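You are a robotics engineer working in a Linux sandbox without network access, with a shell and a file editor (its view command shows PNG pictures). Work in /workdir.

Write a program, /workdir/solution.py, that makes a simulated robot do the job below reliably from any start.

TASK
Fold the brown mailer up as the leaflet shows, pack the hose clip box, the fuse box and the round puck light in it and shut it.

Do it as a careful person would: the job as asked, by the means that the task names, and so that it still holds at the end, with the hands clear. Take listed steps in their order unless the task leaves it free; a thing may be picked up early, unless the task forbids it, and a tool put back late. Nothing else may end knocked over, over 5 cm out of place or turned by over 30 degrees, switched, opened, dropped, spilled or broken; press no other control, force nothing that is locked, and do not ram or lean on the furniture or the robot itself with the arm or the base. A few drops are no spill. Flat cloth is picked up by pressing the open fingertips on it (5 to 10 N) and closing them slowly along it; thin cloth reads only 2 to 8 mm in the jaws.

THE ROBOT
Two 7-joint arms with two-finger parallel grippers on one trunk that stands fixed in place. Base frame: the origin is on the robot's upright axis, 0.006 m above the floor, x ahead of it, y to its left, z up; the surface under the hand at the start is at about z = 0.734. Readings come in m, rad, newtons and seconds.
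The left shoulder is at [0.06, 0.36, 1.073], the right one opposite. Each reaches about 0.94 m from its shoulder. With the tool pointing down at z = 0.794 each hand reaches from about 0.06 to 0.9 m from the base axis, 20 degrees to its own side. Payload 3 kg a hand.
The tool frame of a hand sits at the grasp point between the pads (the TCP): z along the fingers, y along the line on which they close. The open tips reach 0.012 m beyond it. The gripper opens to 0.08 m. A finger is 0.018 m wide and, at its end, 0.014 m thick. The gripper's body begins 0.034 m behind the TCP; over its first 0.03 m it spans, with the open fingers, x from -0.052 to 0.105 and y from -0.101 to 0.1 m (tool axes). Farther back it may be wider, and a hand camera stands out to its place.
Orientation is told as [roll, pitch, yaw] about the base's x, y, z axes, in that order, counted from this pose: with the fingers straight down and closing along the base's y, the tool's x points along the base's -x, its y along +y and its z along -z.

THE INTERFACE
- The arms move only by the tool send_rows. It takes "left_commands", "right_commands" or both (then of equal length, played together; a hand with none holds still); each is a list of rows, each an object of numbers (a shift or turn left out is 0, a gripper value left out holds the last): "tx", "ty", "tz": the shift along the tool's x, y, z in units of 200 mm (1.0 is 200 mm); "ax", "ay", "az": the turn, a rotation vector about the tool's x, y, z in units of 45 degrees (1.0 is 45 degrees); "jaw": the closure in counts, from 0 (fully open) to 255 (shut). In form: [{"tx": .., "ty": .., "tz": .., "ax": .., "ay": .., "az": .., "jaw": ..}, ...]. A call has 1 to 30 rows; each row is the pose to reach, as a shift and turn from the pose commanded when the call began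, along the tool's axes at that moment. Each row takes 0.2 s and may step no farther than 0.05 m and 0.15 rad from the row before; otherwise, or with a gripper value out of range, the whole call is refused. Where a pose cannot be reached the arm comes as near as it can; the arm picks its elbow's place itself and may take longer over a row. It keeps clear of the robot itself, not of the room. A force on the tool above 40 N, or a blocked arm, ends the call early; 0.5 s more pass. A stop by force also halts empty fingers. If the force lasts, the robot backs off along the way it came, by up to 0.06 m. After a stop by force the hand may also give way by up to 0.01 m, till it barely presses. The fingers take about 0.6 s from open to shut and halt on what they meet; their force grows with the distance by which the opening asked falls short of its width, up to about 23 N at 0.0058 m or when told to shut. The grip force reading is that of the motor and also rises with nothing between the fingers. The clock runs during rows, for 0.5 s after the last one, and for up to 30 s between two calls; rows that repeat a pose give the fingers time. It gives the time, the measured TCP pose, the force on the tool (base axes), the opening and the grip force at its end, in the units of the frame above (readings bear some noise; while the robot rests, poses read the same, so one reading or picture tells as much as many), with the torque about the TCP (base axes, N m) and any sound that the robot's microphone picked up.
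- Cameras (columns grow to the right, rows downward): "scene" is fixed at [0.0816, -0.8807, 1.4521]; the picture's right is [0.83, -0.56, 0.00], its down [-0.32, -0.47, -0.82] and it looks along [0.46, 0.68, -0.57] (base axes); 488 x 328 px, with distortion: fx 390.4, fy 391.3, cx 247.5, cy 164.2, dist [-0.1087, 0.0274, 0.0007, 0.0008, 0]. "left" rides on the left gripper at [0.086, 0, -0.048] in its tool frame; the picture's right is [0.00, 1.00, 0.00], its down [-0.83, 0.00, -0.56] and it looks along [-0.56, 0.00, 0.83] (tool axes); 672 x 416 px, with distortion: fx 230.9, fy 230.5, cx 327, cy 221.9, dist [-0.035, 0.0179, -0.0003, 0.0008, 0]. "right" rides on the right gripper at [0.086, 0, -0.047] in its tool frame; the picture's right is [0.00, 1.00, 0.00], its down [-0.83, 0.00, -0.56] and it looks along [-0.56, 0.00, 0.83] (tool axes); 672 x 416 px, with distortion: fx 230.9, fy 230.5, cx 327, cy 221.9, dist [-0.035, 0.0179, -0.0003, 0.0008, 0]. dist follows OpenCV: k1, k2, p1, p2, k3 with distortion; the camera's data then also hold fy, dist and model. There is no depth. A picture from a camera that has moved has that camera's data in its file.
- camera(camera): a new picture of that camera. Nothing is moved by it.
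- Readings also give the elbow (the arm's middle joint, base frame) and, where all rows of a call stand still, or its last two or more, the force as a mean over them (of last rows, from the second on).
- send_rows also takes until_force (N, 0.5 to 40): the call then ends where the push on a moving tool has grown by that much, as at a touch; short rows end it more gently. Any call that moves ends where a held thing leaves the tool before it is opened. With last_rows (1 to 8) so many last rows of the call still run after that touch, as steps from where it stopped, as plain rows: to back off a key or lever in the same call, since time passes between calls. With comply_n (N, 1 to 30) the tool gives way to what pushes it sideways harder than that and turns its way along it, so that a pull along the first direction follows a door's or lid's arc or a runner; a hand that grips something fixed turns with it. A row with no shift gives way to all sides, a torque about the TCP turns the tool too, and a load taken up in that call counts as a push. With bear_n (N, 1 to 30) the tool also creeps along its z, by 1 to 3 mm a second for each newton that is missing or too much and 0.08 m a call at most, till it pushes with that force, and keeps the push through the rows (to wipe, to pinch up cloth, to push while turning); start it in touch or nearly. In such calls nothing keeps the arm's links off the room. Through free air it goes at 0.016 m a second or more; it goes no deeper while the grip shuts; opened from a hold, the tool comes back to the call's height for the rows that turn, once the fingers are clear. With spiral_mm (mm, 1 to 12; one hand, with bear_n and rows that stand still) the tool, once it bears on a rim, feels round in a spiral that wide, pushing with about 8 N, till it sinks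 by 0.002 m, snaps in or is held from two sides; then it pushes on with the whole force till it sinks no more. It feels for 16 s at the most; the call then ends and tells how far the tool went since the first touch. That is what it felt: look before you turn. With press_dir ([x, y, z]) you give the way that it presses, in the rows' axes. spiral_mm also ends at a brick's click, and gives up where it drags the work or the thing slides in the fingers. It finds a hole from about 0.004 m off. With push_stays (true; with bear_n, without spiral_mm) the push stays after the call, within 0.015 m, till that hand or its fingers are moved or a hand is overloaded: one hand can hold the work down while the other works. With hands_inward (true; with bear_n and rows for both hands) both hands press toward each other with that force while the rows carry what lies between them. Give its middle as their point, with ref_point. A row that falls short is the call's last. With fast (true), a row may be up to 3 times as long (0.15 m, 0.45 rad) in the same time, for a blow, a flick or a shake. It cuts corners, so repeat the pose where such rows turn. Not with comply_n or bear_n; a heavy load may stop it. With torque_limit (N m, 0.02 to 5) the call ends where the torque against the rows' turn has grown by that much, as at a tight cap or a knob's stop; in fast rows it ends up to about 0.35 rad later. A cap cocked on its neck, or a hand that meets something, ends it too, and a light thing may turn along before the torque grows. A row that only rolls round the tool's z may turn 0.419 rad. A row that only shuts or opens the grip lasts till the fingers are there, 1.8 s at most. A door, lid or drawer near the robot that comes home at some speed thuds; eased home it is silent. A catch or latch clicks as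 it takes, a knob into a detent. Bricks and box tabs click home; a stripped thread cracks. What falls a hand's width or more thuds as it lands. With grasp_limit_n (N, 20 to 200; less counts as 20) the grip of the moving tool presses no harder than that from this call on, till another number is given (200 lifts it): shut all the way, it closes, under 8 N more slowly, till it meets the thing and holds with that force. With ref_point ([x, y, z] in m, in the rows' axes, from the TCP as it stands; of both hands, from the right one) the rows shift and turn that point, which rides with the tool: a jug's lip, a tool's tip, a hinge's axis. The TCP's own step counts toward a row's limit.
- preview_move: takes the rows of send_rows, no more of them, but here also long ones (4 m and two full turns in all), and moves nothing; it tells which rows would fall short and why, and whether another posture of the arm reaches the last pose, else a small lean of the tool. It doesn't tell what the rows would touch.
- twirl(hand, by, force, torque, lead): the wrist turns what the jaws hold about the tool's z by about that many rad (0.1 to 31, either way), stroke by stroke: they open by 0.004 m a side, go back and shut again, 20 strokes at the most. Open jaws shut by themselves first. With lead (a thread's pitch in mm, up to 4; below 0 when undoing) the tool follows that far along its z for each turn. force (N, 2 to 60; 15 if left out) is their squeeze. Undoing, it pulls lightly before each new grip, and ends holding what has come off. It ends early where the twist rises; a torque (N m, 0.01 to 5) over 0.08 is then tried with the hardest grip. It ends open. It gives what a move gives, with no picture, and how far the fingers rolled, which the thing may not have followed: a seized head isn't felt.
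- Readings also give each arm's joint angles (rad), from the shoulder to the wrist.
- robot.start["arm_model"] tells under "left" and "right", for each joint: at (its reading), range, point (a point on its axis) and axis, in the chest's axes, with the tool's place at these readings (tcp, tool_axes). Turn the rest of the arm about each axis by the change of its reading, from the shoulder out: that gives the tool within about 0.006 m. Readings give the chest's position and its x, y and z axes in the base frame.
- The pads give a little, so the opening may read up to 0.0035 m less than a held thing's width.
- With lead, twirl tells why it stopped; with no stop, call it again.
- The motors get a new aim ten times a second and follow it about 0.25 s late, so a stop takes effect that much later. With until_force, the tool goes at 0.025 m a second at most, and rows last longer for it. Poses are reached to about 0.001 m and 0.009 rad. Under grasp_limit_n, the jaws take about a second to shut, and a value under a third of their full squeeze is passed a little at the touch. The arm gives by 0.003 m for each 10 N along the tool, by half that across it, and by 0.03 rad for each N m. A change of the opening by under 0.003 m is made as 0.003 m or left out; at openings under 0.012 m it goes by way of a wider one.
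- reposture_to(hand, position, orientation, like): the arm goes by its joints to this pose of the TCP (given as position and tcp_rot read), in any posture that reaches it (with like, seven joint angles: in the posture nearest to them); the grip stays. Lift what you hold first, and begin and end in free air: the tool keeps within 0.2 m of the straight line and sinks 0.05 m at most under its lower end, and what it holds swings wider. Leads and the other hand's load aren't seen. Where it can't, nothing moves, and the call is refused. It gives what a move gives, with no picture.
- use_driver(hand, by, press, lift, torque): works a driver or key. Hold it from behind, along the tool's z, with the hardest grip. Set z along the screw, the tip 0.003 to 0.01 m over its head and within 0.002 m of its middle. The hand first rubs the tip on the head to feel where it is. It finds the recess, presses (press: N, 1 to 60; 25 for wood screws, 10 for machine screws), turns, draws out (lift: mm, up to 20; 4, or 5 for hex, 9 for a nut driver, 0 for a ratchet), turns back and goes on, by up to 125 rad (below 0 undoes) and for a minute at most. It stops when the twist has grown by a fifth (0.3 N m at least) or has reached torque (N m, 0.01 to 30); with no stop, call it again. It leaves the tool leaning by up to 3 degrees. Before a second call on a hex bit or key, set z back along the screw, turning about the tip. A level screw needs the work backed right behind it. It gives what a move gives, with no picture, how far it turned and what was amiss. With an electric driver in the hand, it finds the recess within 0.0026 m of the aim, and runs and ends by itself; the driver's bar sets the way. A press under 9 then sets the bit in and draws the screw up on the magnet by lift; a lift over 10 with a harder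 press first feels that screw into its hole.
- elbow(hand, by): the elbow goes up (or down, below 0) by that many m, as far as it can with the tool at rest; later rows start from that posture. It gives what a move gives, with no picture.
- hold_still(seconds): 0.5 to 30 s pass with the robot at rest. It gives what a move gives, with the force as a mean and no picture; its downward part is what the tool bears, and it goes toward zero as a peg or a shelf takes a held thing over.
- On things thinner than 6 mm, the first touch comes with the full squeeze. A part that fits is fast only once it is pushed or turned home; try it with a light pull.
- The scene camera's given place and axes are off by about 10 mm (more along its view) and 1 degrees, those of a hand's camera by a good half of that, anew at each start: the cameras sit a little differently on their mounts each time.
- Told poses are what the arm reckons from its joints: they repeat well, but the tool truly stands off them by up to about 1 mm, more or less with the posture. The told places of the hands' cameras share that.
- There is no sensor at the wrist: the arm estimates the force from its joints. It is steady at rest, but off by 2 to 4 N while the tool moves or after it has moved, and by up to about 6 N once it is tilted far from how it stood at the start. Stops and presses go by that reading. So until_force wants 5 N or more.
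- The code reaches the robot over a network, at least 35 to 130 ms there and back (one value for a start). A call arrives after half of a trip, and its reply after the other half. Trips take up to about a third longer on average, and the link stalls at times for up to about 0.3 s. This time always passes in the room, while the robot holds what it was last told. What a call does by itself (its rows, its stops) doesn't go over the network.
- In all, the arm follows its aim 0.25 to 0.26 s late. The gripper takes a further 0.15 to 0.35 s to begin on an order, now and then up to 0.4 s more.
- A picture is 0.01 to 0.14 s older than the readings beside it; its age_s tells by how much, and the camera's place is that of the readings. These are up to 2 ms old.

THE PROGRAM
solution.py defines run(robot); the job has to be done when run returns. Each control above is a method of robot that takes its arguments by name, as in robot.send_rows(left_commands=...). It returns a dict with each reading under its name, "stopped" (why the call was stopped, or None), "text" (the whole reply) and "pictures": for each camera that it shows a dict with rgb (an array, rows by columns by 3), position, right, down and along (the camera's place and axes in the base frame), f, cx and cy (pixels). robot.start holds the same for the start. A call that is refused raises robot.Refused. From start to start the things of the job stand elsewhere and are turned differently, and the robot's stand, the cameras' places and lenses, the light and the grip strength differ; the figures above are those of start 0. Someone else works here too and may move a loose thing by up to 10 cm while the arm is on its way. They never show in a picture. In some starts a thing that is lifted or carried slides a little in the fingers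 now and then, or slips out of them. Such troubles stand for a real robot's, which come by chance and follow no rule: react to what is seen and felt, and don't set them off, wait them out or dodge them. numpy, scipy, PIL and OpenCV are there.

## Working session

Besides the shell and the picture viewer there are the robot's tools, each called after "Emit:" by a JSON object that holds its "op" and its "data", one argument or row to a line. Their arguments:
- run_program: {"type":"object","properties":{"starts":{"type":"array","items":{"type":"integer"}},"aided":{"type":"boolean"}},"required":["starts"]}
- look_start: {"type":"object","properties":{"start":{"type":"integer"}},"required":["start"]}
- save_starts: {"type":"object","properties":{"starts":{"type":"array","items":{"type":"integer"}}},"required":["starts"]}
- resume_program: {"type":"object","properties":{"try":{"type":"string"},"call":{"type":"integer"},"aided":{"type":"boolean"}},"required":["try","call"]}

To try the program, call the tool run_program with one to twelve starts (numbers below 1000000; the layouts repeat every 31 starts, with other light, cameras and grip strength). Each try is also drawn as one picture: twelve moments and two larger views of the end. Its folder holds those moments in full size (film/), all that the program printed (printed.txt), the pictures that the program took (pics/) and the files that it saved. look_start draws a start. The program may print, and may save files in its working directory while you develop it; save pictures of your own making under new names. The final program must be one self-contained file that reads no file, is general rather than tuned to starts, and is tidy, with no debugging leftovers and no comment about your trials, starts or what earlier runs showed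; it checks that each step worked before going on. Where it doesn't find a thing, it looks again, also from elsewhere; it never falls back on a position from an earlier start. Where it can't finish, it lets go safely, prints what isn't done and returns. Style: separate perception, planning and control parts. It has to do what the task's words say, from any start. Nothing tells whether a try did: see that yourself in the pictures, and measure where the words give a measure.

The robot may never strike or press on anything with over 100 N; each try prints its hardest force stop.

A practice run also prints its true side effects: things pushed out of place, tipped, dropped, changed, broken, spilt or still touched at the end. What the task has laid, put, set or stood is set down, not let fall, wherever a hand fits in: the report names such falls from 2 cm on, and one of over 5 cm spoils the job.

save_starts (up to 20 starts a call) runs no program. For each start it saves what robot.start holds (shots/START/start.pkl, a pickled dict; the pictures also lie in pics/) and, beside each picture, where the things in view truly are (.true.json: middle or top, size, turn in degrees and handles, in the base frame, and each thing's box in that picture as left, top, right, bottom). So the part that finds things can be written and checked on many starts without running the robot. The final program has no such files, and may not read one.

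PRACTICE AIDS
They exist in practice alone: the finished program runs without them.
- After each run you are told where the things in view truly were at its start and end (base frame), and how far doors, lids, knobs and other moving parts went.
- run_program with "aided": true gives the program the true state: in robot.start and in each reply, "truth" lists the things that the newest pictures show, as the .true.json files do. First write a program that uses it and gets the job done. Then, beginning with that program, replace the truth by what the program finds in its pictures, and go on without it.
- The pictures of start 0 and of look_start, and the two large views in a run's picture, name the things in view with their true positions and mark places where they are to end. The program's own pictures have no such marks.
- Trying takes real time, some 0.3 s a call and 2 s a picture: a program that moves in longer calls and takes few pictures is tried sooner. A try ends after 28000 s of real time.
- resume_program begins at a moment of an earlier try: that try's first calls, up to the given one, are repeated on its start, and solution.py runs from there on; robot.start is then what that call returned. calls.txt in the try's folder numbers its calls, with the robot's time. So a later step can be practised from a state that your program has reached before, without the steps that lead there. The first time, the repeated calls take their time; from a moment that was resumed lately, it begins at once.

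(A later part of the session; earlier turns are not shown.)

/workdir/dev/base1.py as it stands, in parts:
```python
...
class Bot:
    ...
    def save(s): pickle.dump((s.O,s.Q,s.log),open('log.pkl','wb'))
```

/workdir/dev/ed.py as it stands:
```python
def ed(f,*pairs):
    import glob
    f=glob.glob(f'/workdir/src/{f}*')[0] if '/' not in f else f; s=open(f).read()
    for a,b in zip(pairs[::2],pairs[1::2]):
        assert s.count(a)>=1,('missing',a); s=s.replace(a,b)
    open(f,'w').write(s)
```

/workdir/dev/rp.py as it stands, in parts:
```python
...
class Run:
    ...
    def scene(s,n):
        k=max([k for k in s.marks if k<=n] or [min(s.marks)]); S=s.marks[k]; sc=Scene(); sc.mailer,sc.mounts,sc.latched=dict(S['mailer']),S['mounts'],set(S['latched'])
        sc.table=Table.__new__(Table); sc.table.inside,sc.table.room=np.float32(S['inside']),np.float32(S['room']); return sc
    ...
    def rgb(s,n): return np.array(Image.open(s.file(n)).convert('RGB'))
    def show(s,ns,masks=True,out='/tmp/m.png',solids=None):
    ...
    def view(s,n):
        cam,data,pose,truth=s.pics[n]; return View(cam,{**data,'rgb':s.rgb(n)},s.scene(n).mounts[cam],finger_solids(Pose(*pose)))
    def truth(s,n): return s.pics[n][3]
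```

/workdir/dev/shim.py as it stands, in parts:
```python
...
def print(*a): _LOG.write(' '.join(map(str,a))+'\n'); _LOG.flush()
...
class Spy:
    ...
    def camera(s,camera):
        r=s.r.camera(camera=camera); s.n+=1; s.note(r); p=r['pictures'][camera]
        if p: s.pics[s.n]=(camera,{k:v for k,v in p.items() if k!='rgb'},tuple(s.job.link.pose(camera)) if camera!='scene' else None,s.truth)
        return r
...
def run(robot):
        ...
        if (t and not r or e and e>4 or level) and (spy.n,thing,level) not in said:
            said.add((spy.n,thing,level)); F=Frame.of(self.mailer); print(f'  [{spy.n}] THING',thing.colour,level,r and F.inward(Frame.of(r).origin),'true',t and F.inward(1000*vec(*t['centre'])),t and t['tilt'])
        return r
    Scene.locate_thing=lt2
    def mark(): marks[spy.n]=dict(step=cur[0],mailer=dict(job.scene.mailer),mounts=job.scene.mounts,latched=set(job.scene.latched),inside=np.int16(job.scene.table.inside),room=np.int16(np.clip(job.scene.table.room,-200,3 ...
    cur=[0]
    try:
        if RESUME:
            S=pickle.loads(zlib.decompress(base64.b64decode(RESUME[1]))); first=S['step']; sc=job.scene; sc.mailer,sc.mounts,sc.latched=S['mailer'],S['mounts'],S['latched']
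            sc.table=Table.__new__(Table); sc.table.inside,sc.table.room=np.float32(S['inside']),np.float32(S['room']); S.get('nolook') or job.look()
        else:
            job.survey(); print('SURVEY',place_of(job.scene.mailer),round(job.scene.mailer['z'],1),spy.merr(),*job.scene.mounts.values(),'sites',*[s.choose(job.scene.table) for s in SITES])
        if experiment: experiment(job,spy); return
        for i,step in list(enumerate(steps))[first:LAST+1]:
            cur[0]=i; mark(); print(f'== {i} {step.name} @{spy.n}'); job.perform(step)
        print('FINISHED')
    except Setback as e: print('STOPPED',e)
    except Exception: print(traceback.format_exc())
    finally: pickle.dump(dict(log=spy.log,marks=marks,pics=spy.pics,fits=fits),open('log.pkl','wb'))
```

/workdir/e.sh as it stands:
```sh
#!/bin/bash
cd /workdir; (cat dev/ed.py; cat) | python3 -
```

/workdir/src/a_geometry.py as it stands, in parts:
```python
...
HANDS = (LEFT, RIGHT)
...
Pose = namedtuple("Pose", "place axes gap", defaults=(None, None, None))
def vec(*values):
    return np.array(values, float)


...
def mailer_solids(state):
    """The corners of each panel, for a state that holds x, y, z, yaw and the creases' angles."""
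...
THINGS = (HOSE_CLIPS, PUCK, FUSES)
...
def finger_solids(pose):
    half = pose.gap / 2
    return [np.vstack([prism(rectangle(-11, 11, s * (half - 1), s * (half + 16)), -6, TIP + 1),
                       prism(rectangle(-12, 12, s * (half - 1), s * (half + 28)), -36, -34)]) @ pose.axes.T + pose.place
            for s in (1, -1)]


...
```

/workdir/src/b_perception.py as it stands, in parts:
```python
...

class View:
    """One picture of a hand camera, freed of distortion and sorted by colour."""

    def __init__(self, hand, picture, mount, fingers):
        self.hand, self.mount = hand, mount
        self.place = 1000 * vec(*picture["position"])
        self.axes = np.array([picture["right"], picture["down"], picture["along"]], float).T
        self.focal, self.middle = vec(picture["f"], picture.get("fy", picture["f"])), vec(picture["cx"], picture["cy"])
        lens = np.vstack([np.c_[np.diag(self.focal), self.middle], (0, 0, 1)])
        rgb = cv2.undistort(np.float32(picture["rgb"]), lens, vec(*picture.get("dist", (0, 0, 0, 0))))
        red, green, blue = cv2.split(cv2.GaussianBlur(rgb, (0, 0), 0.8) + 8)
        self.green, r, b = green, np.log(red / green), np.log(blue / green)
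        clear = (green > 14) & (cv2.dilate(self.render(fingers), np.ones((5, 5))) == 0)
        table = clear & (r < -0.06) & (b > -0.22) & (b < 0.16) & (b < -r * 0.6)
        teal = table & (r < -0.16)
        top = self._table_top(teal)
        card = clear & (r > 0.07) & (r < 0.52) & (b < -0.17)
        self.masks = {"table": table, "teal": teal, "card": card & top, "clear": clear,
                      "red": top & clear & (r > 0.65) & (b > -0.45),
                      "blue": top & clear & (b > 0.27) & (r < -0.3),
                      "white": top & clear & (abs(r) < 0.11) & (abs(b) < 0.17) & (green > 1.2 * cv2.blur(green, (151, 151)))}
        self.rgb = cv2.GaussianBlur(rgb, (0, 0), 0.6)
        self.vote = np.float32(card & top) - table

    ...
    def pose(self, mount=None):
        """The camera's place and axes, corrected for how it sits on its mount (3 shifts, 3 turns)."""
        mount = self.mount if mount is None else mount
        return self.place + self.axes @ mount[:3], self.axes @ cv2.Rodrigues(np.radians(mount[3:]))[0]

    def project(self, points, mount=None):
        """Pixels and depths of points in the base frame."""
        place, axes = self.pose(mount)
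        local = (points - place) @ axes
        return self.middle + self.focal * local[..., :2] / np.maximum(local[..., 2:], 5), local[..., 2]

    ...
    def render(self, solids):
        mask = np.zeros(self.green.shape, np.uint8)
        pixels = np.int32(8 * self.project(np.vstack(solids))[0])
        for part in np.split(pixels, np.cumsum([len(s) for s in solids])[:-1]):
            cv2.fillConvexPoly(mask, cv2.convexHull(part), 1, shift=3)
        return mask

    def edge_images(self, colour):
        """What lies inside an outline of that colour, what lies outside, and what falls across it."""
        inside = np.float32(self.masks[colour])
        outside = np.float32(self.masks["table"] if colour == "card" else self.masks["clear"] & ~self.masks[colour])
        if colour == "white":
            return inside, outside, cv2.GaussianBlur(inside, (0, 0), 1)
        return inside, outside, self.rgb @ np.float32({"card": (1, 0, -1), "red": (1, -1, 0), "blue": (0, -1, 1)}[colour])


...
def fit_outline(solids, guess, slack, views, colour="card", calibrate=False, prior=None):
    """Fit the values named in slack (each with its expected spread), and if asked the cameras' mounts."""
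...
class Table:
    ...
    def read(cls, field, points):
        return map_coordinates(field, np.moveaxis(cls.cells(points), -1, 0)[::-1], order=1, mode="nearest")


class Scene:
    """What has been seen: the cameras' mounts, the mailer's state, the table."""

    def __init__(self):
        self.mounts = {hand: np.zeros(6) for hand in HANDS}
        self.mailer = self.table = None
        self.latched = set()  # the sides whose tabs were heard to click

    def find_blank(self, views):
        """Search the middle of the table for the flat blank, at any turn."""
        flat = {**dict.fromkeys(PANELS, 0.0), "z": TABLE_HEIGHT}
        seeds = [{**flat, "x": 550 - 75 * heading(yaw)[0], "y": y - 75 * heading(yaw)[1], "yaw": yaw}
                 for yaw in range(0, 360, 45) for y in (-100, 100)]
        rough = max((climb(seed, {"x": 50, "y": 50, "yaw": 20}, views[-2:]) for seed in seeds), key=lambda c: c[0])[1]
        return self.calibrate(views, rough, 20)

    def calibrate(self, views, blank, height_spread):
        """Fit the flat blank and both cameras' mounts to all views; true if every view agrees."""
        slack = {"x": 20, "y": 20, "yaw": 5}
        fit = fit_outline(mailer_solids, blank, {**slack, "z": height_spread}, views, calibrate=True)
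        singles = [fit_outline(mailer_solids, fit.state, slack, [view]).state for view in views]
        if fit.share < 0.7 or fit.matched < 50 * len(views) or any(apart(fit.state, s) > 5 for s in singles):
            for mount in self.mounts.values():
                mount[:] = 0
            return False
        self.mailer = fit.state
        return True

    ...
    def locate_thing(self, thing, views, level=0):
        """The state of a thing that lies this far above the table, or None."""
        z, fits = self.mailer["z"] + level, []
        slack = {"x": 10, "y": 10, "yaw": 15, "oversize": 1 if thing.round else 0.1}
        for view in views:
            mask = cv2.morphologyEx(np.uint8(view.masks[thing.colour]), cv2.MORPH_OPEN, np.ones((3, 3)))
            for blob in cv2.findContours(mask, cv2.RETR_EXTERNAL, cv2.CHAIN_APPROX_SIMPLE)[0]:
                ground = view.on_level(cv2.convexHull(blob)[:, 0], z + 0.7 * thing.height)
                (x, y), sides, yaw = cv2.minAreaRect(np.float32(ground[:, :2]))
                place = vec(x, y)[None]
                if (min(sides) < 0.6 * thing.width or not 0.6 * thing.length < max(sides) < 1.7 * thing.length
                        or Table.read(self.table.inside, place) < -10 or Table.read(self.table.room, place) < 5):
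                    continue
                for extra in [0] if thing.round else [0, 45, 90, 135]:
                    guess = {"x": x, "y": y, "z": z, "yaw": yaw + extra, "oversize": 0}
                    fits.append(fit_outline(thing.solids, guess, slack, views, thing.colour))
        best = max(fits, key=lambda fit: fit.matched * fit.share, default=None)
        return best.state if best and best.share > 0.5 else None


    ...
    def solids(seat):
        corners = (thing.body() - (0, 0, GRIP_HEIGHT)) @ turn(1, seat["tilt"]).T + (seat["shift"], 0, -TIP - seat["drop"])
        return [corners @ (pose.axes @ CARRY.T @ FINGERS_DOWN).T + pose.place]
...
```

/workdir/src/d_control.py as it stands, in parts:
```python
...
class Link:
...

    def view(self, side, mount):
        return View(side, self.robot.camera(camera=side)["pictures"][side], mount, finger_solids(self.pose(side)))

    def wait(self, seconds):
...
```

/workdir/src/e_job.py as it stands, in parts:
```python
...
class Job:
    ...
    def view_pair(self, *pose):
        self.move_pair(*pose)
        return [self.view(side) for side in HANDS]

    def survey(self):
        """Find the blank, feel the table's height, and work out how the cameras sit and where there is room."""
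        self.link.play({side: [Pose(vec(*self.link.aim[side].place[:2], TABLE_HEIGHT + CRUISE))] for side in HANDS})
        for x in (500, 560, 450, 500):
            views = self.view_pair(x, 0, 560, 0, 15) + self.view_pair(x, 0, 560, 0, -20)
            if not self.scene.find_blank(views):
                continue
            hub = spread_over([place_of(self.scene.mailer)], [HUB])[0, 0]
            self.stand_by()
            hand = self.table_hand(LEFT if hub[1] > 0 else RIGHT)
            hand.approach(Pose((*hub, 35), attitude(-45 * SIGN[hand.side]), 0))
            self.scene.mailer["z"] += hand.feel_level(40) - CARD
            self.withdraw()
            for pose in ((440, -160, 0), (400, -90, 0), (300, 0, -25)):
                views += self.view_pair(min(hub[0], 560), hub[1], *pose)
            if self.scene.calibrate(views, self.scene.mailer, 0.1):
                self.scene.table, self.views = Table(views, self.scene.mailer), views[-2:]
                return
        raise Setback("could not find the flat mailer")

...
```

```bash
cd /workdir && cat > /tmp/a.py <<'E'
exec(open('/workdir/dev/rp.py').read())
r=Run('071_start322')
for n in sorted(r.pics):
    t=r.truth(n)
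    print(n,r.pics[n][0],{k[:4]:np.round(1000*vec(*v['centre'][:2])) for k,v in t.items() if k in [x.name for x in THINGS]})
r.show([152,153,168,169],masks=False)
E
python3 /tmp/a.py | awk '{printf "%s; ", $0} END{print ""}' | sed 's/array//g' | cut -c1-3000
```

```text
3 left {'hose': ([ 647., -114.]), 'fuse': ([716., 484.]), 'roun': ([606., 400.])}; 4 right {'hose': ([ 647., -114.]), 'fuse': ([716., 484.]), 'roun': ([606., 400.])}; 6 left {'hose': ([ 647., -114.]), 'fuse': ([716., 484.]), 'roun': ([606., 400.])}; 7 right {'hose': ([ 647., -114.]), 'fuse': ([716., 484.]), 'roun': ([606., 400.])}; 18 left {'hose': ([ 647., -114.]), 'fuse': ([716., 484.]), 'roun': ([606., 400.])}; 19 right {'hose': ([ 647., -114.]), 'fuse': ([716., 484.]), 'roun': ([606., 400.])}; 21 left {'hose': ([ 647., -114.]), 'fuse': ([716., 484.]), 'roun': ([606., 400.])}; 22 right {'hose': ([ 647., -114.]), 'fuse': ([716., 484.]), 'roun': ([606., 400.])}; 24 left {'hose': ([ 647., -114.]), 'fuse': ([716., 484.]), 'roun': ([606., 400.])}; 25 right {'hose': ([ 647., -114.]), 'fuse': ([716., 484.]), 'roun': ([606., 400.])}; 28 left {'hose': ([ 647., -114.]), 'fuse': ([716., 484.]), 'roun': ([606., 400.])}; 41 left {'hose': ([ 647., -114.]), 'fuse': ([716., 484.]), 'roun': ([602., 470.])}; 42 right {'hose': ([ 647., -114.]), 'fuse': ([716., 484.]), 'roun': ([602., 470.])}; 62 left {'hose': ([ 647., -114.]), 'fuse': ([716., 484.]), 'roun': ([602., 470.])}; 63 right {'hose': ([ 647., -114.]), 'fuse': ([716., 484.]), 'roun': ([602., 470.])}; 70 right {'hose': ([ 647., -114.]), 'fuse': ([716., 484.]), 'roun': ([602., 470.])}; 87 left {'hose': ([ 647., -114.]), 'fuse': ([716., 484.]), 'roun': ([602., 470.])}; 88 right {'hose': ([ 647., -114.]), 'fuse': ([716., 484.]), 'roun': ([602., 470.])}; 95 right {'hose':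 ([ 647., -114.]), 'fuse': ([716., 484.]), 'roun': ([602., 470.])}; 104 left {'hose': ([ 647., -114.]), 'fuse': ([716., 484.]), 'roun': ([602., 470.])}; 105 right {'hose': ([ 647., -114.]), 'fuse': ([716., 484.]), 'roun': ([602., 470.])}; 112 left {'hose': ([ 647., -114.]), 'fuse': ([716., 484.]), 'roun': ([602., 470.])}; 126 left {'hose': ([ 647., -114.]), 'fuse': ([716., 484.]), 'roun': ([602., 470.])}; 127 right {'hose': ([ 647., -114.]), 'fuse': ([716., 484.]), 'roun': ([602., 470.])}; 133 left {'hose': ([ 647., -114.]), 'fuse': ([716., 484.]), 'roun': ([602., 470.])}; 152 left {'hose': ([ 647., -114.]), 'fuse': ([716., 484.]), 'roun': ([602., 470.])}; 153 right {'hose': ([ 647., -114.]), 'fuse': ([716., 484.]), 'roun': ([602., 470.])}; 159 right {'hose': ([ 647., -114.]), 'fuse': ([716., 484.]), 'roun': ([602., 470.])}; 168 left {'hose': ([ 647., -114.]), 'fuse': ([716., 484.]), 'roun': ([602., 470.])}; 169 right {'hose': ([ 647., -114.]), 'fuse': ([716., 484.]), 'roun': ([602., 470.])}; 176 left {'hose': ([ 647., -114.]), 'fuse': ([716., 484.]), 'roun': ([602., 470.])}; 199 left {'hose': ([ 647., -114.]), 'fuse': ([716., 484.]), 'roun': ([602., 470.])}; 200 right {'hose': ([ 647., -114.]), 'fuse': ([716., 484.]), 'roun': ([602., 470.])}; 202 left {'hose': ([ 647., -114.]), 'fuse': ([716., 484.]), 'roun': ([602., 470.])}; 203 right {'hose': ([ 647., -114.]), 'fuse': ([716., 484.]), 'roun': ([602., 470.])}; 210 right {'hose': ([ 647., -11
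```

View /tmp/m.png

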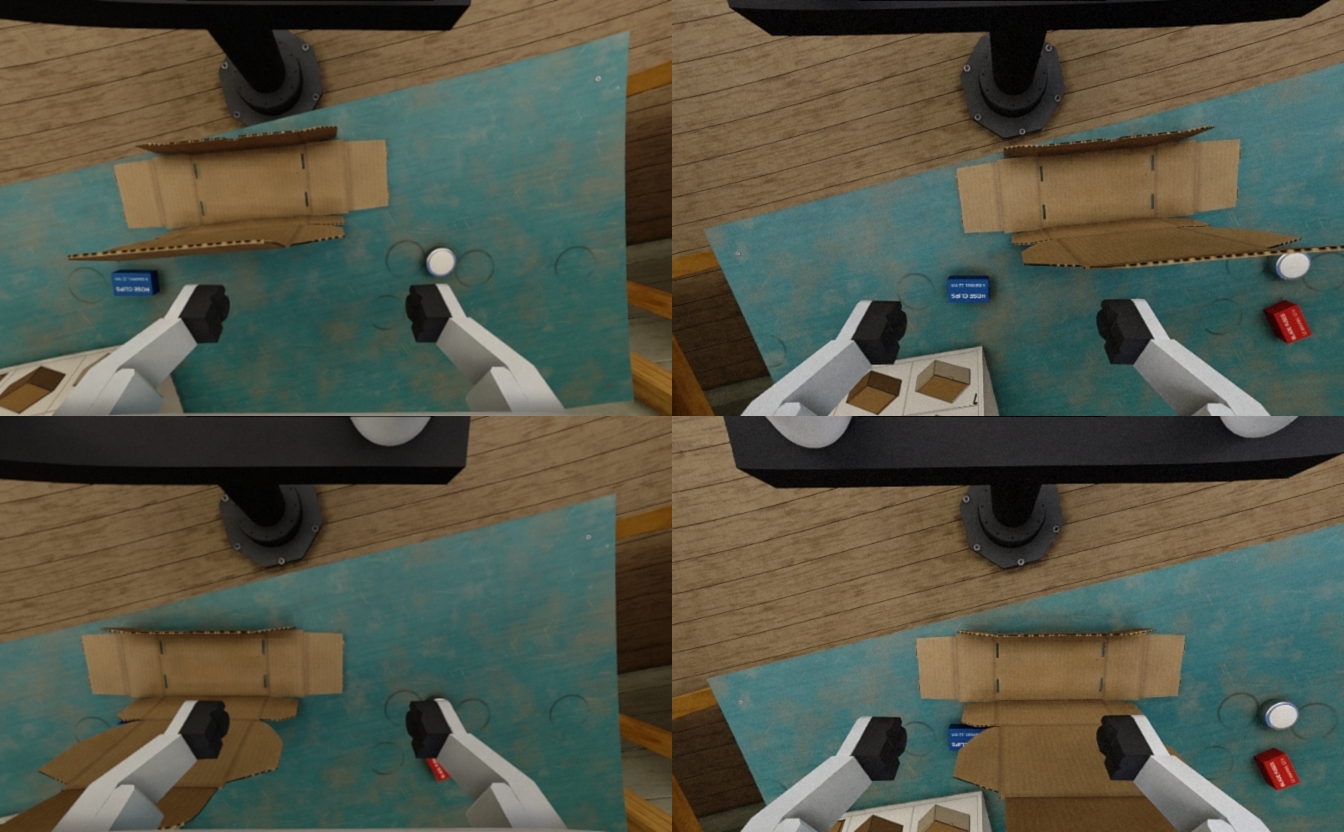

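```bash
cd /workdir && grep -n "THING\|== 1[01]\|While\|SEE" runs/071_start326/out.txt | tail -22 | cut -c1-160
```

```text
232:  [373] THING blue 3 [  1.2 -50.6   3. ] true [  0.  -50.9  12.4] 0
233:== 10 pack the round puck light @373
234:  [373] THING white 3 [-31.7 423.1   3. ] true [-28.9 426.3   8.4] 0
242:  [385] SEE1  [554.    2.8  -2.4] |M -1 0 -0 y0| 73/1.00
248:  [396] SEE2  [554.1   2.8  -2.4] |M -1 0 -0 y0| 248/1.00
249:  [396] THING white 3 None true [ 2.8 49.4 11.4] 0
250:  [396] THING white 0 None true [ 2.8 49.4 11.4] 0
251:  [398] THING white 0 None true [ 2.8 49.4 11.4] 0
252:  [401] THING white 0 None true [ 2.8 49.4 11.4] 0
253:  [404] THING white 0 None true [ 2.8 49.4 11.4] 0
254:  [407] THING white 0 None true [ 2.8 49.4 11.4] 0
255:While trying to pack the round puck light: the round puck light is not to be seen
256:  [410] SEE2  [553.9   2.9  -2.4] |M -1 0 -0 y0| 249/0.99
257:  [410] THING white 3 None true [ 3.  49.3 11.4] 0
258:  [410] THING white 0 None true [ 3.  49.3 11.4] 0
259:  [412] THING white 0 None true [ 3.  49.3 11.4] 0
260:  [415] THING white 0 None true [ 3.  49.3 11.4] 0
261:  [418] THING white 0 None true [ 3.  49.3 11.4] 0
262:  [421] THING white 0 None true [ 3.  49.3 11.4] 0
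263:While trying to pack the round puck light: the round puck light is not to be seen
264:  [424] SEE2  [554.    2.8  -2.5] |M -1 0 -0 y0| 249/1.00
265:  [424] THING white 3 None true [ 2.9 49.3 11.4] 0
```

```bash
cd /workdir && cat > /tmp/a.py <<'E'
exec(open('/workdir/dev/rp.py').read())
r=Run('071_start326')
r.show([395,396])
for n in (395,396):
    v=r.view(n); t=r.truth(n)['round puck light']; p=v.project(1000*vec(*t['centre'])+(0,0,9))[0]; x,y=map(int,p)
    print(p,v.rgb[y-2:y+3,x-2:x+3].mean((0,1)),cv2.blur(v.green,(151,151))[y,x],v.masks['clear'][y,x])
E
python3 /tmp/a.py
```

```text
[271.6 249.4] [191.5 167.3 145.5] 81.89127 True
[434.2 250.8] [165.2 162.5 150.9] 77.26878 True
```

View /tmp/m.png

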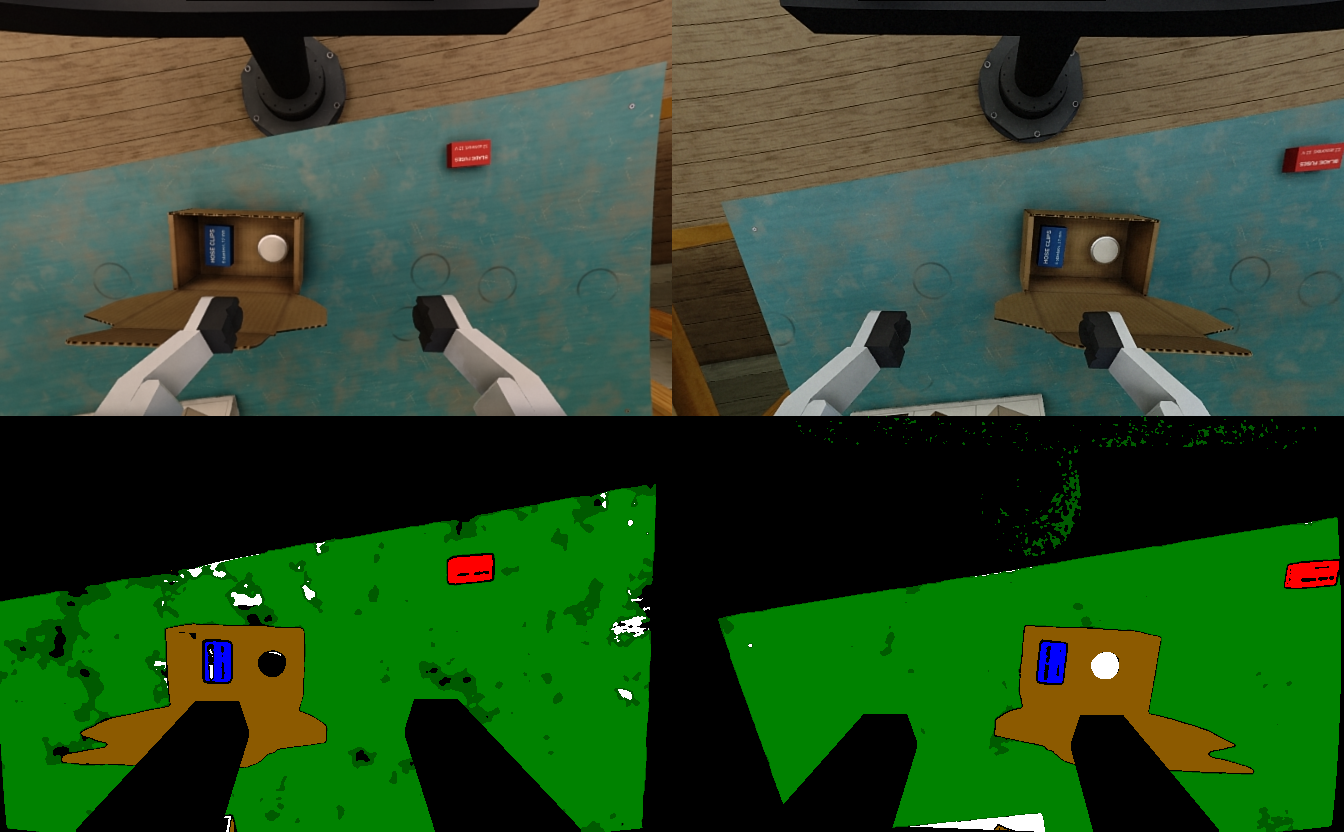

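```bash
cd /workdir && grep -n "def finger_solids" -A 16 src/a_geometry.py; cat > /tmp/a.py <<'E'
exec(open('/workdir/dev/rp.py').read())
import os
seen=set(); rows=[]
for d in sorted(glob.glob('runs/0[5-7]*')):
    st=d.split('start')[1]
    if st in seen or not os.path.exists(d+'/log.pkl'): continue
    try: r=Run(d[5:])
    except Exception: continue
    ns=sorted(r.pics)
    if not ns or ns[0]>5 or not r.marks: continue
    seen.add(st)
    for n in ns[8:10]:
        v=r.view(n); R,G,B=cv2.split(v.rgb+8); lr,lb=np.log(R/G),np.log(B/G)
        fing=cv2.erode(v.render(finger_solids(Pose(*r.pics[n][2]))),np.ones((9,9)))>0
        fing&=G>np.percentile(G[fing],70)
        card=cv2.erode(v.render(mailer_solids(r.scene(n).mailer)),np.ones((7,7)))>0; card&=v.masks['clear']
        o=[int(st),r.pics[n][0]=='left']
        for m in (fing,card,v.masks['teal']): o+=[np.median(lr[m]),np.median(lb[m]),np.median(G[m])]
        t=r.truth(n).get('round puck light'); p=[np.nan]*3
        if t:
            x,y=map(int,v.project(1000*vec(*t['centre'])+(0,0,9))[0])
            if 5<x<665 and 5<y<410 and v.masks['clear'][y,x]: p=[lr[y-1:y+2,x-1:x+2].mean(),lb[y-1:y+2,x-1:x+2].mean(),G[y,x]]
        rows.append(o+p)
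A=np.array(rows,float); np.save('/tmp/col.npy',A); np.set_printoptions(precision=3)
print(len(A))
for k,nm in enumerate(['finger','card','teal','puck']):
    X=A[:,2+3*k:5+3*k]; print(nm,'mean',np.nanmean(X,0),'sd',np.nanstd(X,0),'min',np.nanmin(X,0),'max',np.nanmax(X,0))
for j,ref in enumerate(['finger','card','teal']):
  for k,nm in enumerate(['finger','card','teal','puck']):
    if j!=k:
        X=A[:,2+3*k:5+3*k].copy(); X[:,:2]-=A[:,2+3*j:4+3*j]; X[:,2]/=A[:,4+3*j]; print(nm,'-',ref,np.nanmean(X,0),'sd',np.nanstd(X,0),np.nanmin(X,0),np.nanmax(X,0))
E
python3 /tmp/a.py
```

```text
155:def finger_solids(pose):
156-    half = pose.gap / 2
157-    return [np.vstack([prism(rectangle(-11, 11, s * (half - 1), s * (half + 16)), -6, TIP + 1),
158-                       prism(rectangle(-12, 12, s * (half - 1), s * (half + 28)), -36, -34)]) @ pose.axes.T + pose.place
159-            for s in (1, -1)]
160-
161-
162-# The hand's body, camera and rear block as seen from above, at yaw 0.
163-HAND_PLAN = np.array([(u, v, 0) for u, v in rectangle(-22, 22, -102, 102) + [(-106, -13), (-106, 13), (54, 0)]], float)
164-
165-
48
finger mean [ -0.006  -0.017 186.568] sd [ 0.024  0.022 16.275] min [ -0.044  -0.058 138.245] max [  0.085   0.057 217.54 ]
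card mean [  0.168  -0.319 125.415] sd [ 0.025  0.03  10.82 ] min [ 0.119 -0.374 94.299] max [  0.259  -0.244 152.967]
teal mean [ -0.38   -0.027 114.183] sd [ 0.025  0.026 10.661] min [-0.427 -0.077 83.844] max [ -0.324   0.056 142.68 ]
puck mean [  0.011  -0.034 206.931] sd [ 0.023  0.025 19.829] min [ -0.022  -0.081 168.978] max [  0.11    0.051 257.298]
card - finger [ 0.174 -0.302  0.673] sd [0.007 0.017 0.026] [ 0.162 -0.338  0.611] [ 0.187 -0.263  0.734]
teal - finger [-0.374 -0.01   0.612] sd [0.014 0.007 0.025] [-0.409 -0.023  0.563] [-0.337  0.005  0.664]
puck - finger [ 0.018 -0.018  1.105] sd [0.004 0.007 0.072] [ 0.005 -0.036  0.986] [ 0.027 -0.004  1.288]
finger - card [-0.174  0.302  1.488] sd [0.007 0.017 0.059] [-0.187  0.263  1.362] [-0.162  0.338  1.638]
teal - card [-0.548  0.292  0.911] sd [0.017 0.015 0.037] [-0.582  0.263  0.849] [-0.505  0.317  1.   ]
puck - card [-0.156  0.284  1.647] sd [0.007 0.02  0.12 ] [-0.171  0.244  1.418] [-0.142  0.319  1.901]
finger - teal [0.374 0.01  1.636] sd [0.014 0.007 0.067] [ 0.337 -0.005  1.507] [0.409 0.023 1.776]
card - teal [ 0.548 -0.292  1.1  ] sd [0.017 0.015 0.044] [ 0.505 -0.317  1.   ] [ 0.582 -0.263  1.178]
puck - teal [ 0.392 -0.008  1.805] sd [0.015 0.009 0.105] [ 0.352 -0.028  1.568] [0.434 0.007 2.058]
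```

```bash
cd /workdir && cat > /tmp/a.py <<'E'
exec(open('/workdir/dev/rp.py').read())
np.set_printoptions(precision=3)
for name in ('071_start326','071_start317','069_start104'):
    r=Run(name); A={'left':[],'right':[]}
    for n in sorted(r.pics):
        v=r.view(n); R,G,B=cv2.split(v.rgb+8); lr,lb=np.log(R/G),np.log(B/G)
        fing=cv2.erode(v.render(finger_solids(Pose(*r.pics[n][2]))),np.ones((9,9)))>0
        fing&=G>np.percentile(G[fing],70)
        t=r.truth(n).get('round puck light'); p=[np.nan]*3; f=[np.median(lr[fing]),np.median(lb[fing]),np.median(G[fing])]
        if t:
            x,y=map(int,v.project(1000*vec(*t['centre'])+(0,0,9))[0])
            if 5<x<665 and 5<y<410 and v.masks['clear'][y,x] and lb[y,x]>-.22: p=[lr[y-1:y+2,x-1:x+2].mean()-f[0],lb[y-1:y+2,x-1:x+2].mean()-f[1],G[y,x]/f[2]]
        A[r.pics[n][0]].append(f+p+[np.median(lr[v.masks['teal']]),np.median(lb[v.masks['teal']]),np.median(G[v.masks['teal']])])
    for h in A:
        X=np.array(A[h]); print(name,h,'\n',np.nanpercentile(X,[0,10,50,90,100],axis=0))
E
python3 /tmp/a.py
```

```text
071_start326 left 
 [[  0.025  -0.16  125.713   0.021  -0.099   0.923  -0.375  -0.081  91.729]
 [  0.039  -0.06  144.862   0.023  -0.074   0.94   -0.343  -0.079  97.779]
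 [  0.082  -0.055 179.7     0.044  -0.032   1.076  -0.325  -0.07  104.191]
 [  0.085  -0.028 192.681   0.063  -0.026   1.295  -0.317  -0.066 111.142]
 [  0.085  -0.    197.527   0.09    0.075   1.463  -0.283  -0.057 116.199]]
071_start326 right 
 [[ -0.053  -0.096 132.387   0.016  -0.065   0.909  -0.464  -0.029  95.817]
 [ -0.044  -0.03  148.832   0.019  -0.064   0.916  -0.439  -0.024 102.642]
 [ -0.029  -0.007 190.209   0.023  -0.017   1.047  -0.428  -0.016 109.806]
 [ -0.022  -0.005 203.35    0.046  -0.013   1.249  -0.41   -0.013 117.591]
 [ -0.02    0.007 215.952   0.06   -0.009   1.452  -0.379  -0.005 123.798]]
071_start317 left 
 [[ -0.015  -0.127 132.618   0.003  -0.096   0.83   -0.424  -0.065  93.943]
 [  0.005  -0.038 158.532   0.02   -0.057   0.938  -0.369  -0.054 106.082]
 [  0.028  -0.036 192.086   0.024  -0.032   1.014  -0.346  -0.044 118.632]
 [  0.029  -0.023 207.032   0.044  -0.022   1.185  -0.334  -0.04  124.382]
 [  0.036   0.023 214.349   0.069   0.067   1.44   -0.312  -0.025 131.65 ]]
071_start317 right 
 [[ -0.004  -0.151  98.115   0.019  -0.069   0.86   -0.398  -0.078  81.007]
 [  0.043  -0.064 114.215   0.027  -0.06    0.899  -0.337  -0.073  87.478]
 [  0.058  -0.055 149.084   0.037  -0.033   1.153  -0.325  -0.065  93.552]
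 [  0.061  -0.052 158.487   0.057  -0.013   1.462  -0.318  -0.062  99.161]
 [  0.061  -0.014 170.14    0.062   0.069   1.638  -0.29   -0.054 105.007]]
069_start104 left 
 [[ -0.054  -0.13  130.187   0.007  -0.18    0.849  -0.461  -0.058  97.483]
 [ -0.029  -0.041 142.498   0.016  -0.068   0.954  -0.419  -0.046 102.86 ]
 [ -0.012  -0.026 185.826   0.021  -0.017   1.142  -0.398  -0.038 112.489]
 [ -0.011   0.004 199.159   0.043  -0.012   1.398  -0.384  -0.033 120.324]
 [ -0.003   0.04  202.661   0.115   0.088   1.577  -0.349  -0.019 124.947]]
069_start104 right 
 [[ -0.067  -0.124 115.724   0.015  -0.064   0.844  -0.463  -0.059  95.046]
 [ -0.042  -0.05  135.79    0.016  -0.062   0.948  -0.439  -0.047  99.576]
 [ -0.033  -0.032 175.997   0.02   -0.007   1.278  -0.426  -0.039 110.26 ]
 [ -0.031  -0.027 188.706   0.042  -0.      1.331  -0.419  -0.035 115.469]
 [ -0.03    0.03  198.467   0.052   0.024   1.549  -0.362  -0.024 120.092]]
```

```bash
cd /workdir && cat dev/things.py; cat mk.py; grep -n "mounts\|\.mount" -r src dev/*.py | grep -v "^src/b_\|shim\|rp.py" | cut -c1-170
```

```text
exec(open('/workdir/dev/rp.py').read())
# check locate_thing on all hover views and looks
import collections
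for d in sorted(glob.glob('/workdir/runs/'+sys.argv[1])):
    r=Run(d[14:]); E=collections.defaultdict(list); ns=sorted(r.pics)
    groups=[[n] for n in ns if r.pics[n][2][0][2]<900 and r.pics[n][2][2]>70][:8]+[[f[0]-1,f[0]] for f in r.L['fits'] if f[1]>1][::3]
    for g in groups:
        V=[r.view(n) for n in g]; sc=r.scene(g[0])
        for th in THINGS:
            t=r.truth(g[-1]).get(th.name) or r.truth(g[0]).get(th.name)
            if not t: continue
            c=1000*vec(*t['centre'])
            if len(g)==1 and np.linalg.norm(c[:2]-r.pics[g[0]][2][0][:2])>20: continue
            s=sc.locate_thing(th,V); E[th.colour+str(len(g))].append('%.0f'%np.linalg.norm(place_of(s)[:2]-c[:2]) if s else f'X{g[-1]}')
    print(d[14:],*[k+':'+','.join(v) for k,v in sorted(E.items())])
#!/usr/bin/env python3
"""mk.py final | mk.py [last=N] [tries=N] [from=RUNDIRPREFIX:STEP]"""
import sys,glob,pickle,zlib,base64
src=''.join(open(f).read() for f in sorted(glob.glob('/workdir/src/*.py')))
if sys.argv[1:]!=['final']:
    o=dict(a.split('=') for a in sys.argv[1:]); R=None
    if 'from' in o:
        d,k=o['from'].split(':'); M=pickle.load(open(glob.glob(f'/workdir/runs/{d}')[0]+'/log.pkl','rb'))['marks']
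        n=min(n for n in M if M[n]['step']>=int(k)); R=(n,base64.b64encode(zlib.compress(pickle.dumps(M[n]))).decode()); print('resume at call',n)
    if 'at' in o:
        d,n=o['at'].split(':'); n=int(n); L=pickle.load(open(glob.glob(f'/workdir/runs/{d}')[0]+'/log.pkl','rb')); M=L['marks']
        S=M[max(k for k in M if k<=n)]; f=next(f for f in L['fits'] if f[0]>n); S.update(mailer=f[2],nolook=1)
        R=(n,base64.b64encode(zlib.compress(pickle.dumps(S))).decode())
    src+=open('/workdir/dev/shim.py').read()+f"\nRESUME={R!r}\nLAST={o.get('last',99)}\nTRIES={o.get('tries',4)}\n"
    src+=open(o['exp']).read() if 'exp' in o else 'experiment=None\n'
open('/workdir/solution.py','w').write(src)
src/e_job.py:119:        return self.link.view(side, self.scene.mounts[side])
```

```bash
cd /workdir && ./e.sh <<'E'
ed('b','''class View:
    """One picture of a hand camera, freed of distortion and sorted by colour."""

    def __init__(self, hand, picture, mount, fingers):
        self.hand, self.mount = hand, mount
''','''class Camera:
    """What is learnt of a hand's camera: how it sits on its mount (3 shifts, 3 turns), and its colour cast."""

    def __init__(self, hand):
        self.hand, self.mount, self.cast = hand, np.zeros(6), None

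    def balance(self, rgb, fingers):
        """Free a picture of the cast that the white fingers showed in the first one."""
        if self.cast is None:
            pixels = rgb[cv2.erode(fingers, np.ones((9, 9))) > 0]
            white = np.median(pixels[pixels[:, 1] >= np.percentile(pixels[:, 1], 70)], axis=0)
            self.cast = white / white[1]
        return rgb / self.cast


class View:
    """One picture of a hand camera, freed of distortion and sorted by colour."""

    def __init__(self, camera, picture, fingers):
        self.hand, self.mount, self.shape = camera.hand, camera.mount, picture["rgb"].shape[:2]
''','''        rgb = cv2.undistort(np.float32(picture["rgb"]), lens, vec(*picture.get("dist", (0, 0, 0, 0))))
''','''        fingers = self.render(fingers)
        rgb = camera.balance(cv2.undistort(np.float32(picture["rgb"]), lens, vec(*picture.get("dist", [0] * 4))), fingers)
''','''        self.green, r, b = green, np.log(red / green), np.log(blue / green)
        clear = (green > 14) & (cv2.dilate(self.render(fingers), np.ones((5, 5))) == 0)
''','''        r, b = np.log(red / green), np.log(blue / green)
        clear = (green > 14) & (cv2.dilate(fingers, np.ones((5, 5))) == 0)
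''','self.green.shape','self.shape','''        """The camera's place and axes, corrected for how it sits on its mount (3 shifts, 3 turns)."""
''','''        """The camera's place and axes, corrected for how it sits on its mount."""
''','''"""What has been seen: the cameras' mounts, the mailer's state, the table."""''','''"""What has been seen of the cameras, the mailer and the table."""''',
'self.mounts = {hand: np.zeros(6) for hand in HANDS}','self.cameras = {hand: Camera(hand) for hand in HANDS}',
'''            for mount in self.mounts.values():
                mount[:] = 0''','''            for camera in self.cameras.values():
                camera.mount[:] = 0''')
ed('d','''    def view(self, side, mount):
        return View(side, self.robot.camera(camera=side)["pictures"][side], mount, finger_solids(self.pose(side)))
''','''    def view(self, camera):
        picture = self.robot.camera(camera=camera.hand)["pictures"][camera.hand]
        return View(camera, picture, finger_solids(self.pose(camera.hand)))
''')
ed('e','self.link.view(side, self.scene.mounts[side])','self.link.view(self.scene.cameras[side])')
E
python3 - <<'E'
p='/workdir/dev/rp.py'; s=open(p).read()
s=s.replace("sc.mailer,sc.mounts,sc.latched=dict(S['mailer']),S['mounts'],set(S['latched'])","sc.mailer,sc.cameras,sc.latched=dict(S['mailer']),s.cams(S),set(S['latched'])")
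s=s.replace("return View(cam,{**data,'rgb':s.rgb(n)},s.scene(n).mounts[cam],finger_solids(Pose(*pose)))","return View(s.scene(n).cameras[cam],{**data,'rgb':s.rgb(n)},finger_solids(Pose(*pose)))")
s+='''    def cams(s,S):
        if not hasattr(s,'C'):
            s.C={h:Camera(h) for h in HANDS}
            for h in HANDS:
                s.C[h].mount=S['mounts'][h]; n=min(k for k in s.pics if s.pics[k][0]==h); cam,data,pose,_=s.pics[n]; View(s.C[h],{**data,'rgb':s.rgb(n)},finger_solids(Pose(*pose)))
        return s.C
'''
open(p,'w').write(s)
p='/workdir/dev/shim.py'; s=open(p).read()
s=s.replace("mounts=job.scene.mounts,","mounts={h:c.mount for h,c in job.scene.cameras.items()},casts={h:c.cast for h,c in job.scene.cameras.items()},")
s=s.replace("sc.mailer,sc.mounts,sc.latched=S['mailer'],S['mounts'],S['latched']","sc.mailer,sc.latched=S['mailer'],S['latched']\n            for h,c in sc.cameras.items(): c.mount,c.cast=S['mounts'][h],S.get('casts',{}).get(h)")
s=s.replace("*job.scene.mounts.values(),","*[c.mount for c in job.scene.cameras.values()],")
open(p,'w').write(s)
E
cat > /tmp/a.py <<'E'
exec(open('/workdir/dev/rp.py').read())
import os,collections
np.set_printoptions(precision=2)
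A=collections.defaultdict(list)
for d in sorted(glob.glob('runs/06[5-9]*')+glob.glob('runs/071*')):
    try: r=Run(d[5:])
    except Exception: continue
    if not r.pics or min(r.pics)>5 or not r.marks: continue
    for n in sorted(r.pics):
        pose=r.pics[n][2]; low=pose[0][2]<900
        if not low and n%3: continue
        v=r.view(n); R,G,B=cv2.split(v.rgb+8); lr,lb=np.log(R/G),np.log(B/G); ref=np.median(G[v.masks['teal']]); loc=cv2.blur(G,(151,151))
        tr=r.truth(n); m=tr.get('brown mailer')
        for th in THINGS:
            t=tr.get(th.name)
            if not t or not m: continue
            c=1000*vec(*t['centre']); x,y=map(int,v.project(c+(0,0,9))[0])
            if not(8<x<662 and 8<y<405 and v.masks['clear'][y,x]): continue
            w=(slice(y-4,y+5),slice(x-4,x+5)); f=[np.median(lr[w]),np.median(lb[w]),np.median(G[w])/ref,np.median(G[w])/loc[y,x]]
            if 0.1<f[0]<0.5 and f[1]<-0.22: continue
            inbox=np.linalg.norm(c[:2]-1000*vec(*m['centre'])[:2])<80
            A[th.colour,'box' if inbox else 'low' if low else 'high'].append(f)
for k in sorted(A): print(k,len(A[k]),*np.percentile(A[k],[1,5,50,95,99],axis=0).T)
E
python3 /tmp/a.py
```

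```text
('blue', 'box') 114 [-0.87 -0.81 -0.7   0.09  0.17] [-0.12 -0.03  0.62  0.77  0.79] [0.33 0.4  0.54 1.42 1.65] [0.56 0.66 0.75 1.57 2.  ]
('blue', 'high') 262 [-0.98 -0.93 -0.75 -0.4  -0.  ] [0.1  0.39 0.56 0.62 0.64] [0.6  0.65 0.75 1.07 1.47] [0.69 0.73 0.79 1.07 1.36]
('blue', 'low') 44 [-1.1  -1.07 -0.8  -0.64 -0.57] [0.61 0.61 0.72 0.92 0.95] [0.26 0.27 0.61 0.75 0.75] [0.41 0.41 0.77 0.83 0.84]
('red', 'box') 69 [-0.01  0.01  1.34  1.56  1.61] [-0.18 -0.15 -0.08  0.04  0.06] [0.21 0.25 0.34 1.31 1.41] [0.37 0.42 0.5  1.55 1.87]
('red', 'high') 320 [0.77 0.97 1.33 1.58 1.63] [-0.13 -0.12 -0.06  0.    0.01] [0.28 0.29 0.38 0.59 0.82] [0.32 0.35 0.43 0.67 0.84]
('red', 'low') 70 [0.98 1.04 1.55 1.67 1.71] [-0.12 -0.11 -0.05  0.13  0.17] [0.15 0.15 0.3  0.53 0.57] [0.28 0.3  0.39 0.65 0.67]
('white', 'box') 88 [-0.01  0.01  0.04  0.07  0.09] [-0.07 -0.03  0.03  0.06  0.06] [1.06 1.19 1.53 1.75 1.82] [1.31 1.49 2.14 2.42 2.51]
('white', 'high') 362 [-0.02 -0.01  0.02  0.04  0.05] [0.01 0.01 0.07 0.09 0.1 ] [1.09 1.62 1.84 2.13 2.17] [1.03 1.64 1.8  2.07 2.21]
('white', 'low') 48 [-0.02 -0.    0.02  0.03  0.03] [0.01 0.01 0.06 0.08 0.08] [1.63 1.65 1.8  2.03 2.14] [1.4  1.56 1.79 1.97 2.02]
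```

```bash
cd /workdir && cat > /tmp/a.py <<'E'
exec(open('/workdir/dev/rp.py').read())
import os
seen=set(); rows=[]
for d in sorted(glob.glob('runs/0[5-7]*')):
    st=d.split('start')[1]
    if st in seen or not os.path.exists(d+'/log.pkl'): continue
    try: r=Run(d[5:])
    except Exception: continue
    ns=sorted(r.pics)
    if not ns or ns[0]>5 or not r.marks: continue
    seen.add(st)
    for k in (0,1):
        o=[]
        for n in ns[k:10:2]:
            cam,data,pose,_=r.pics[n]; c=Camera(cam); View(c,{**data,'rgb':r.rgb(n)},finger_solids(Pose(*pose))); o.append(np.log(c.cast[[0,2]]))
        v=r.view(n); t=r.truth(n).get('round puck light'); raw=v.rgb*r.C[cam].cast
        if t:
            x,y=map(int,v.project(1000*vec(*t['centre'])+(0,0,9))[0])
            if 5<x<665 and 5<y<410 and v.masks['clear'][y,x]:
                p=raw[y-1:y+2,x-1:x+2].mean((0,1)); rows.append(np.log(p[[0,2]]/p[1])-o)
A=np.array(rows); np.set_printoptions(precision=3); print(len(A)); print(np.c_[A.mean(0),A.std(0),A.min(0),A.max(0)])
E
python3 /tmp/a.py
```

```text
46
[[ 0.019  0.07   0.011  0.027 -0.017 -0.021  0.054  0.097]
 [ 0.015 -0.012  0.011  0.017 -0.008 -0.042  0.032  0.034]
 [ 0.063 -0.063  0.017  0.023  0.034 -0.096  0.101 -0.014]
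 [ 0.041 -0.026  0.015  0.021  0.009 -0.059  0.073  0.021]
 [ 0.019 -0.017  0.007  0.012  0.002 -0.039  0.035  0.027]]
```

```bash
cd /workdir && ./e.sh <<'E'
ed('b','''"white": top & clear & (abs(r) < 0.11) & (abs(b) < 0.17) & (green > 1.2 * cv2.blur(green, (151, 151)))}''',
'''"white": top & clear & bright & (abs(r - 0.02) < 0.12) & (abs(b + 0.03) < 0.16)}''',
'''        self.masks = {"table"''','''        bright = green > 1.3 * cv2.blur(green, (151, 151))
        self.masks = {"table"''',
'''{"x": 50, "y": 50, "yaw": 20}, views[-2:])''','''{"x": 50, "y": 50, "yaw": 20}, views[:2])''',
'''                    fits.append(fit_outline(thing.solids, guess, slack, views, thing.colour))
''','''                    showing = [other for other in views if other is view or other.shows(thing.colour, thing.solids(guess))]
                    fits.append(fit_outline(thing.solids, guess, slack, showing, thing.colour))
''','''    def edge_images(self, colour):''','''    def shows(self, colour, solids):
        """Whether a good part of where the solids would be has that colour."""
        place = self.masks[colour][self.render(solids) > 0]
        return place.sum() > 0.4 * len(place)

    def edge_images(self, colour):''')
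ed('e','self.view_pair(x, 0, 560, 0, 15) + self.view_pair(x, 0, 560, 0, -20)','self.view_pair(x, 0, 560, 0, -20) + self.view_pair(x, 0, 560, 0, 15)')
E
python3 - <<'E'
p='/workdir/dev/rp.py'; s=open(p).read()
s=s.replace("n=min(k for k in s.pics if s.pics[k][0]==h);","n=sorted(k for k in s.pics if s.pics[k][0]==h)[1]; s.C[h].cast=S.get('casts',{}).get(h);")
open(p,'w').write(s)
E
(python3 dev/things.py '071*' > /tmp/t1 &  python3 dev/things.py '069*' > /tmp/t2; wait); cat /tmp/t1 /tmp/t2
```

```text
071_start312 blue1:2 blue2:1,3,2,3,3,2,2 red1:1,1 red2:0,0,0,0,0,0,3 white1:3,2 white2:1,1,1,2,1,2,2
071_start315 blue1:1 blue2:1,1,1,1,1,3,2,X556 red1:1,1 red2:1,1,1,1,1,1,3 white1:2,1 white2:3,2,1,0,1,2,2
071_start317 blue1:1,1 blue2:2,2,2,2,2,3,1,X580 red1:0 red2:1,2,1,1,1,1,2,X580 white1:2,3 white2:3,3,3,3,3,3,2,X580
071_start319 blue1:0 blue2:1,2,1,1,1,2,4 red1:1,1 red2:1,1,1,2,1,3,3 white1:3,3 white2:2,3,4,3,3,2,1
071_start321 blue1:1,0 blue2:3,2,2,2,2,1,2,X556 red1:1 red2:1,1,2,1,1,1,4,X556 white1:4,4 white2:3,3,4,4,4,2,4,X556
071_start322 blue1:1 blue2:0,1,X169,0 red2:1,1,2,1 white1:2 white2:2,3,2,2
071_start325 blue1:1 blue2:0,0,0,1,1,3 red1:1,0 red2:1,1,1,1,1,4 white1:3,3 white2:2,2,2,2,2,2
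071_start326 blue1:0 blue2:2,2,X170,1,2,2 red2:1,0,1,1,0,1 white1:3,3 white2:3,3,2,3,3,2
069_start10 blue1:1 blue2:1,1,1,0,1,1,2,7 red1:0,1 red2:1,1,1,1,1,1,2,4 white1:3,4 white2:2,3,3,3,3,3,2,2
069_start104 blue1:1,0 blue2:1,1,1,1,1,1,3,8 red1:2 red2:2,2,3,1,3,2,3,5 white1:3,4 white2:2,2,2,2,2,3,2,1
069_start20 blue1:1 blue2:1,1,1,0,1,2,1,3 red1:1,1 red2:1,1,3,2,3,2,1,2 white1:4,3,3 white2:3,3,3,3,2,2,3,3
069_start26 blue1:1,0,0 blue2:1,1,1,1,1,1,1,2,4 red1:0,1 red2:0,0,0,0,1,1,1,2,3 white1:2,2,3 white2:3,3,3,3,3,3,3,2,2
069_start29 blue1:0 blue2:2,2,2,2,2,2,2,5 red1:0,0 red2:0,1,0,0,X335,X420,2,4 white1:3,2 white2:4,3,3,3,3,3,3,3
069_start6 blue2:1,1 red2:1,1 white2:2,2
```

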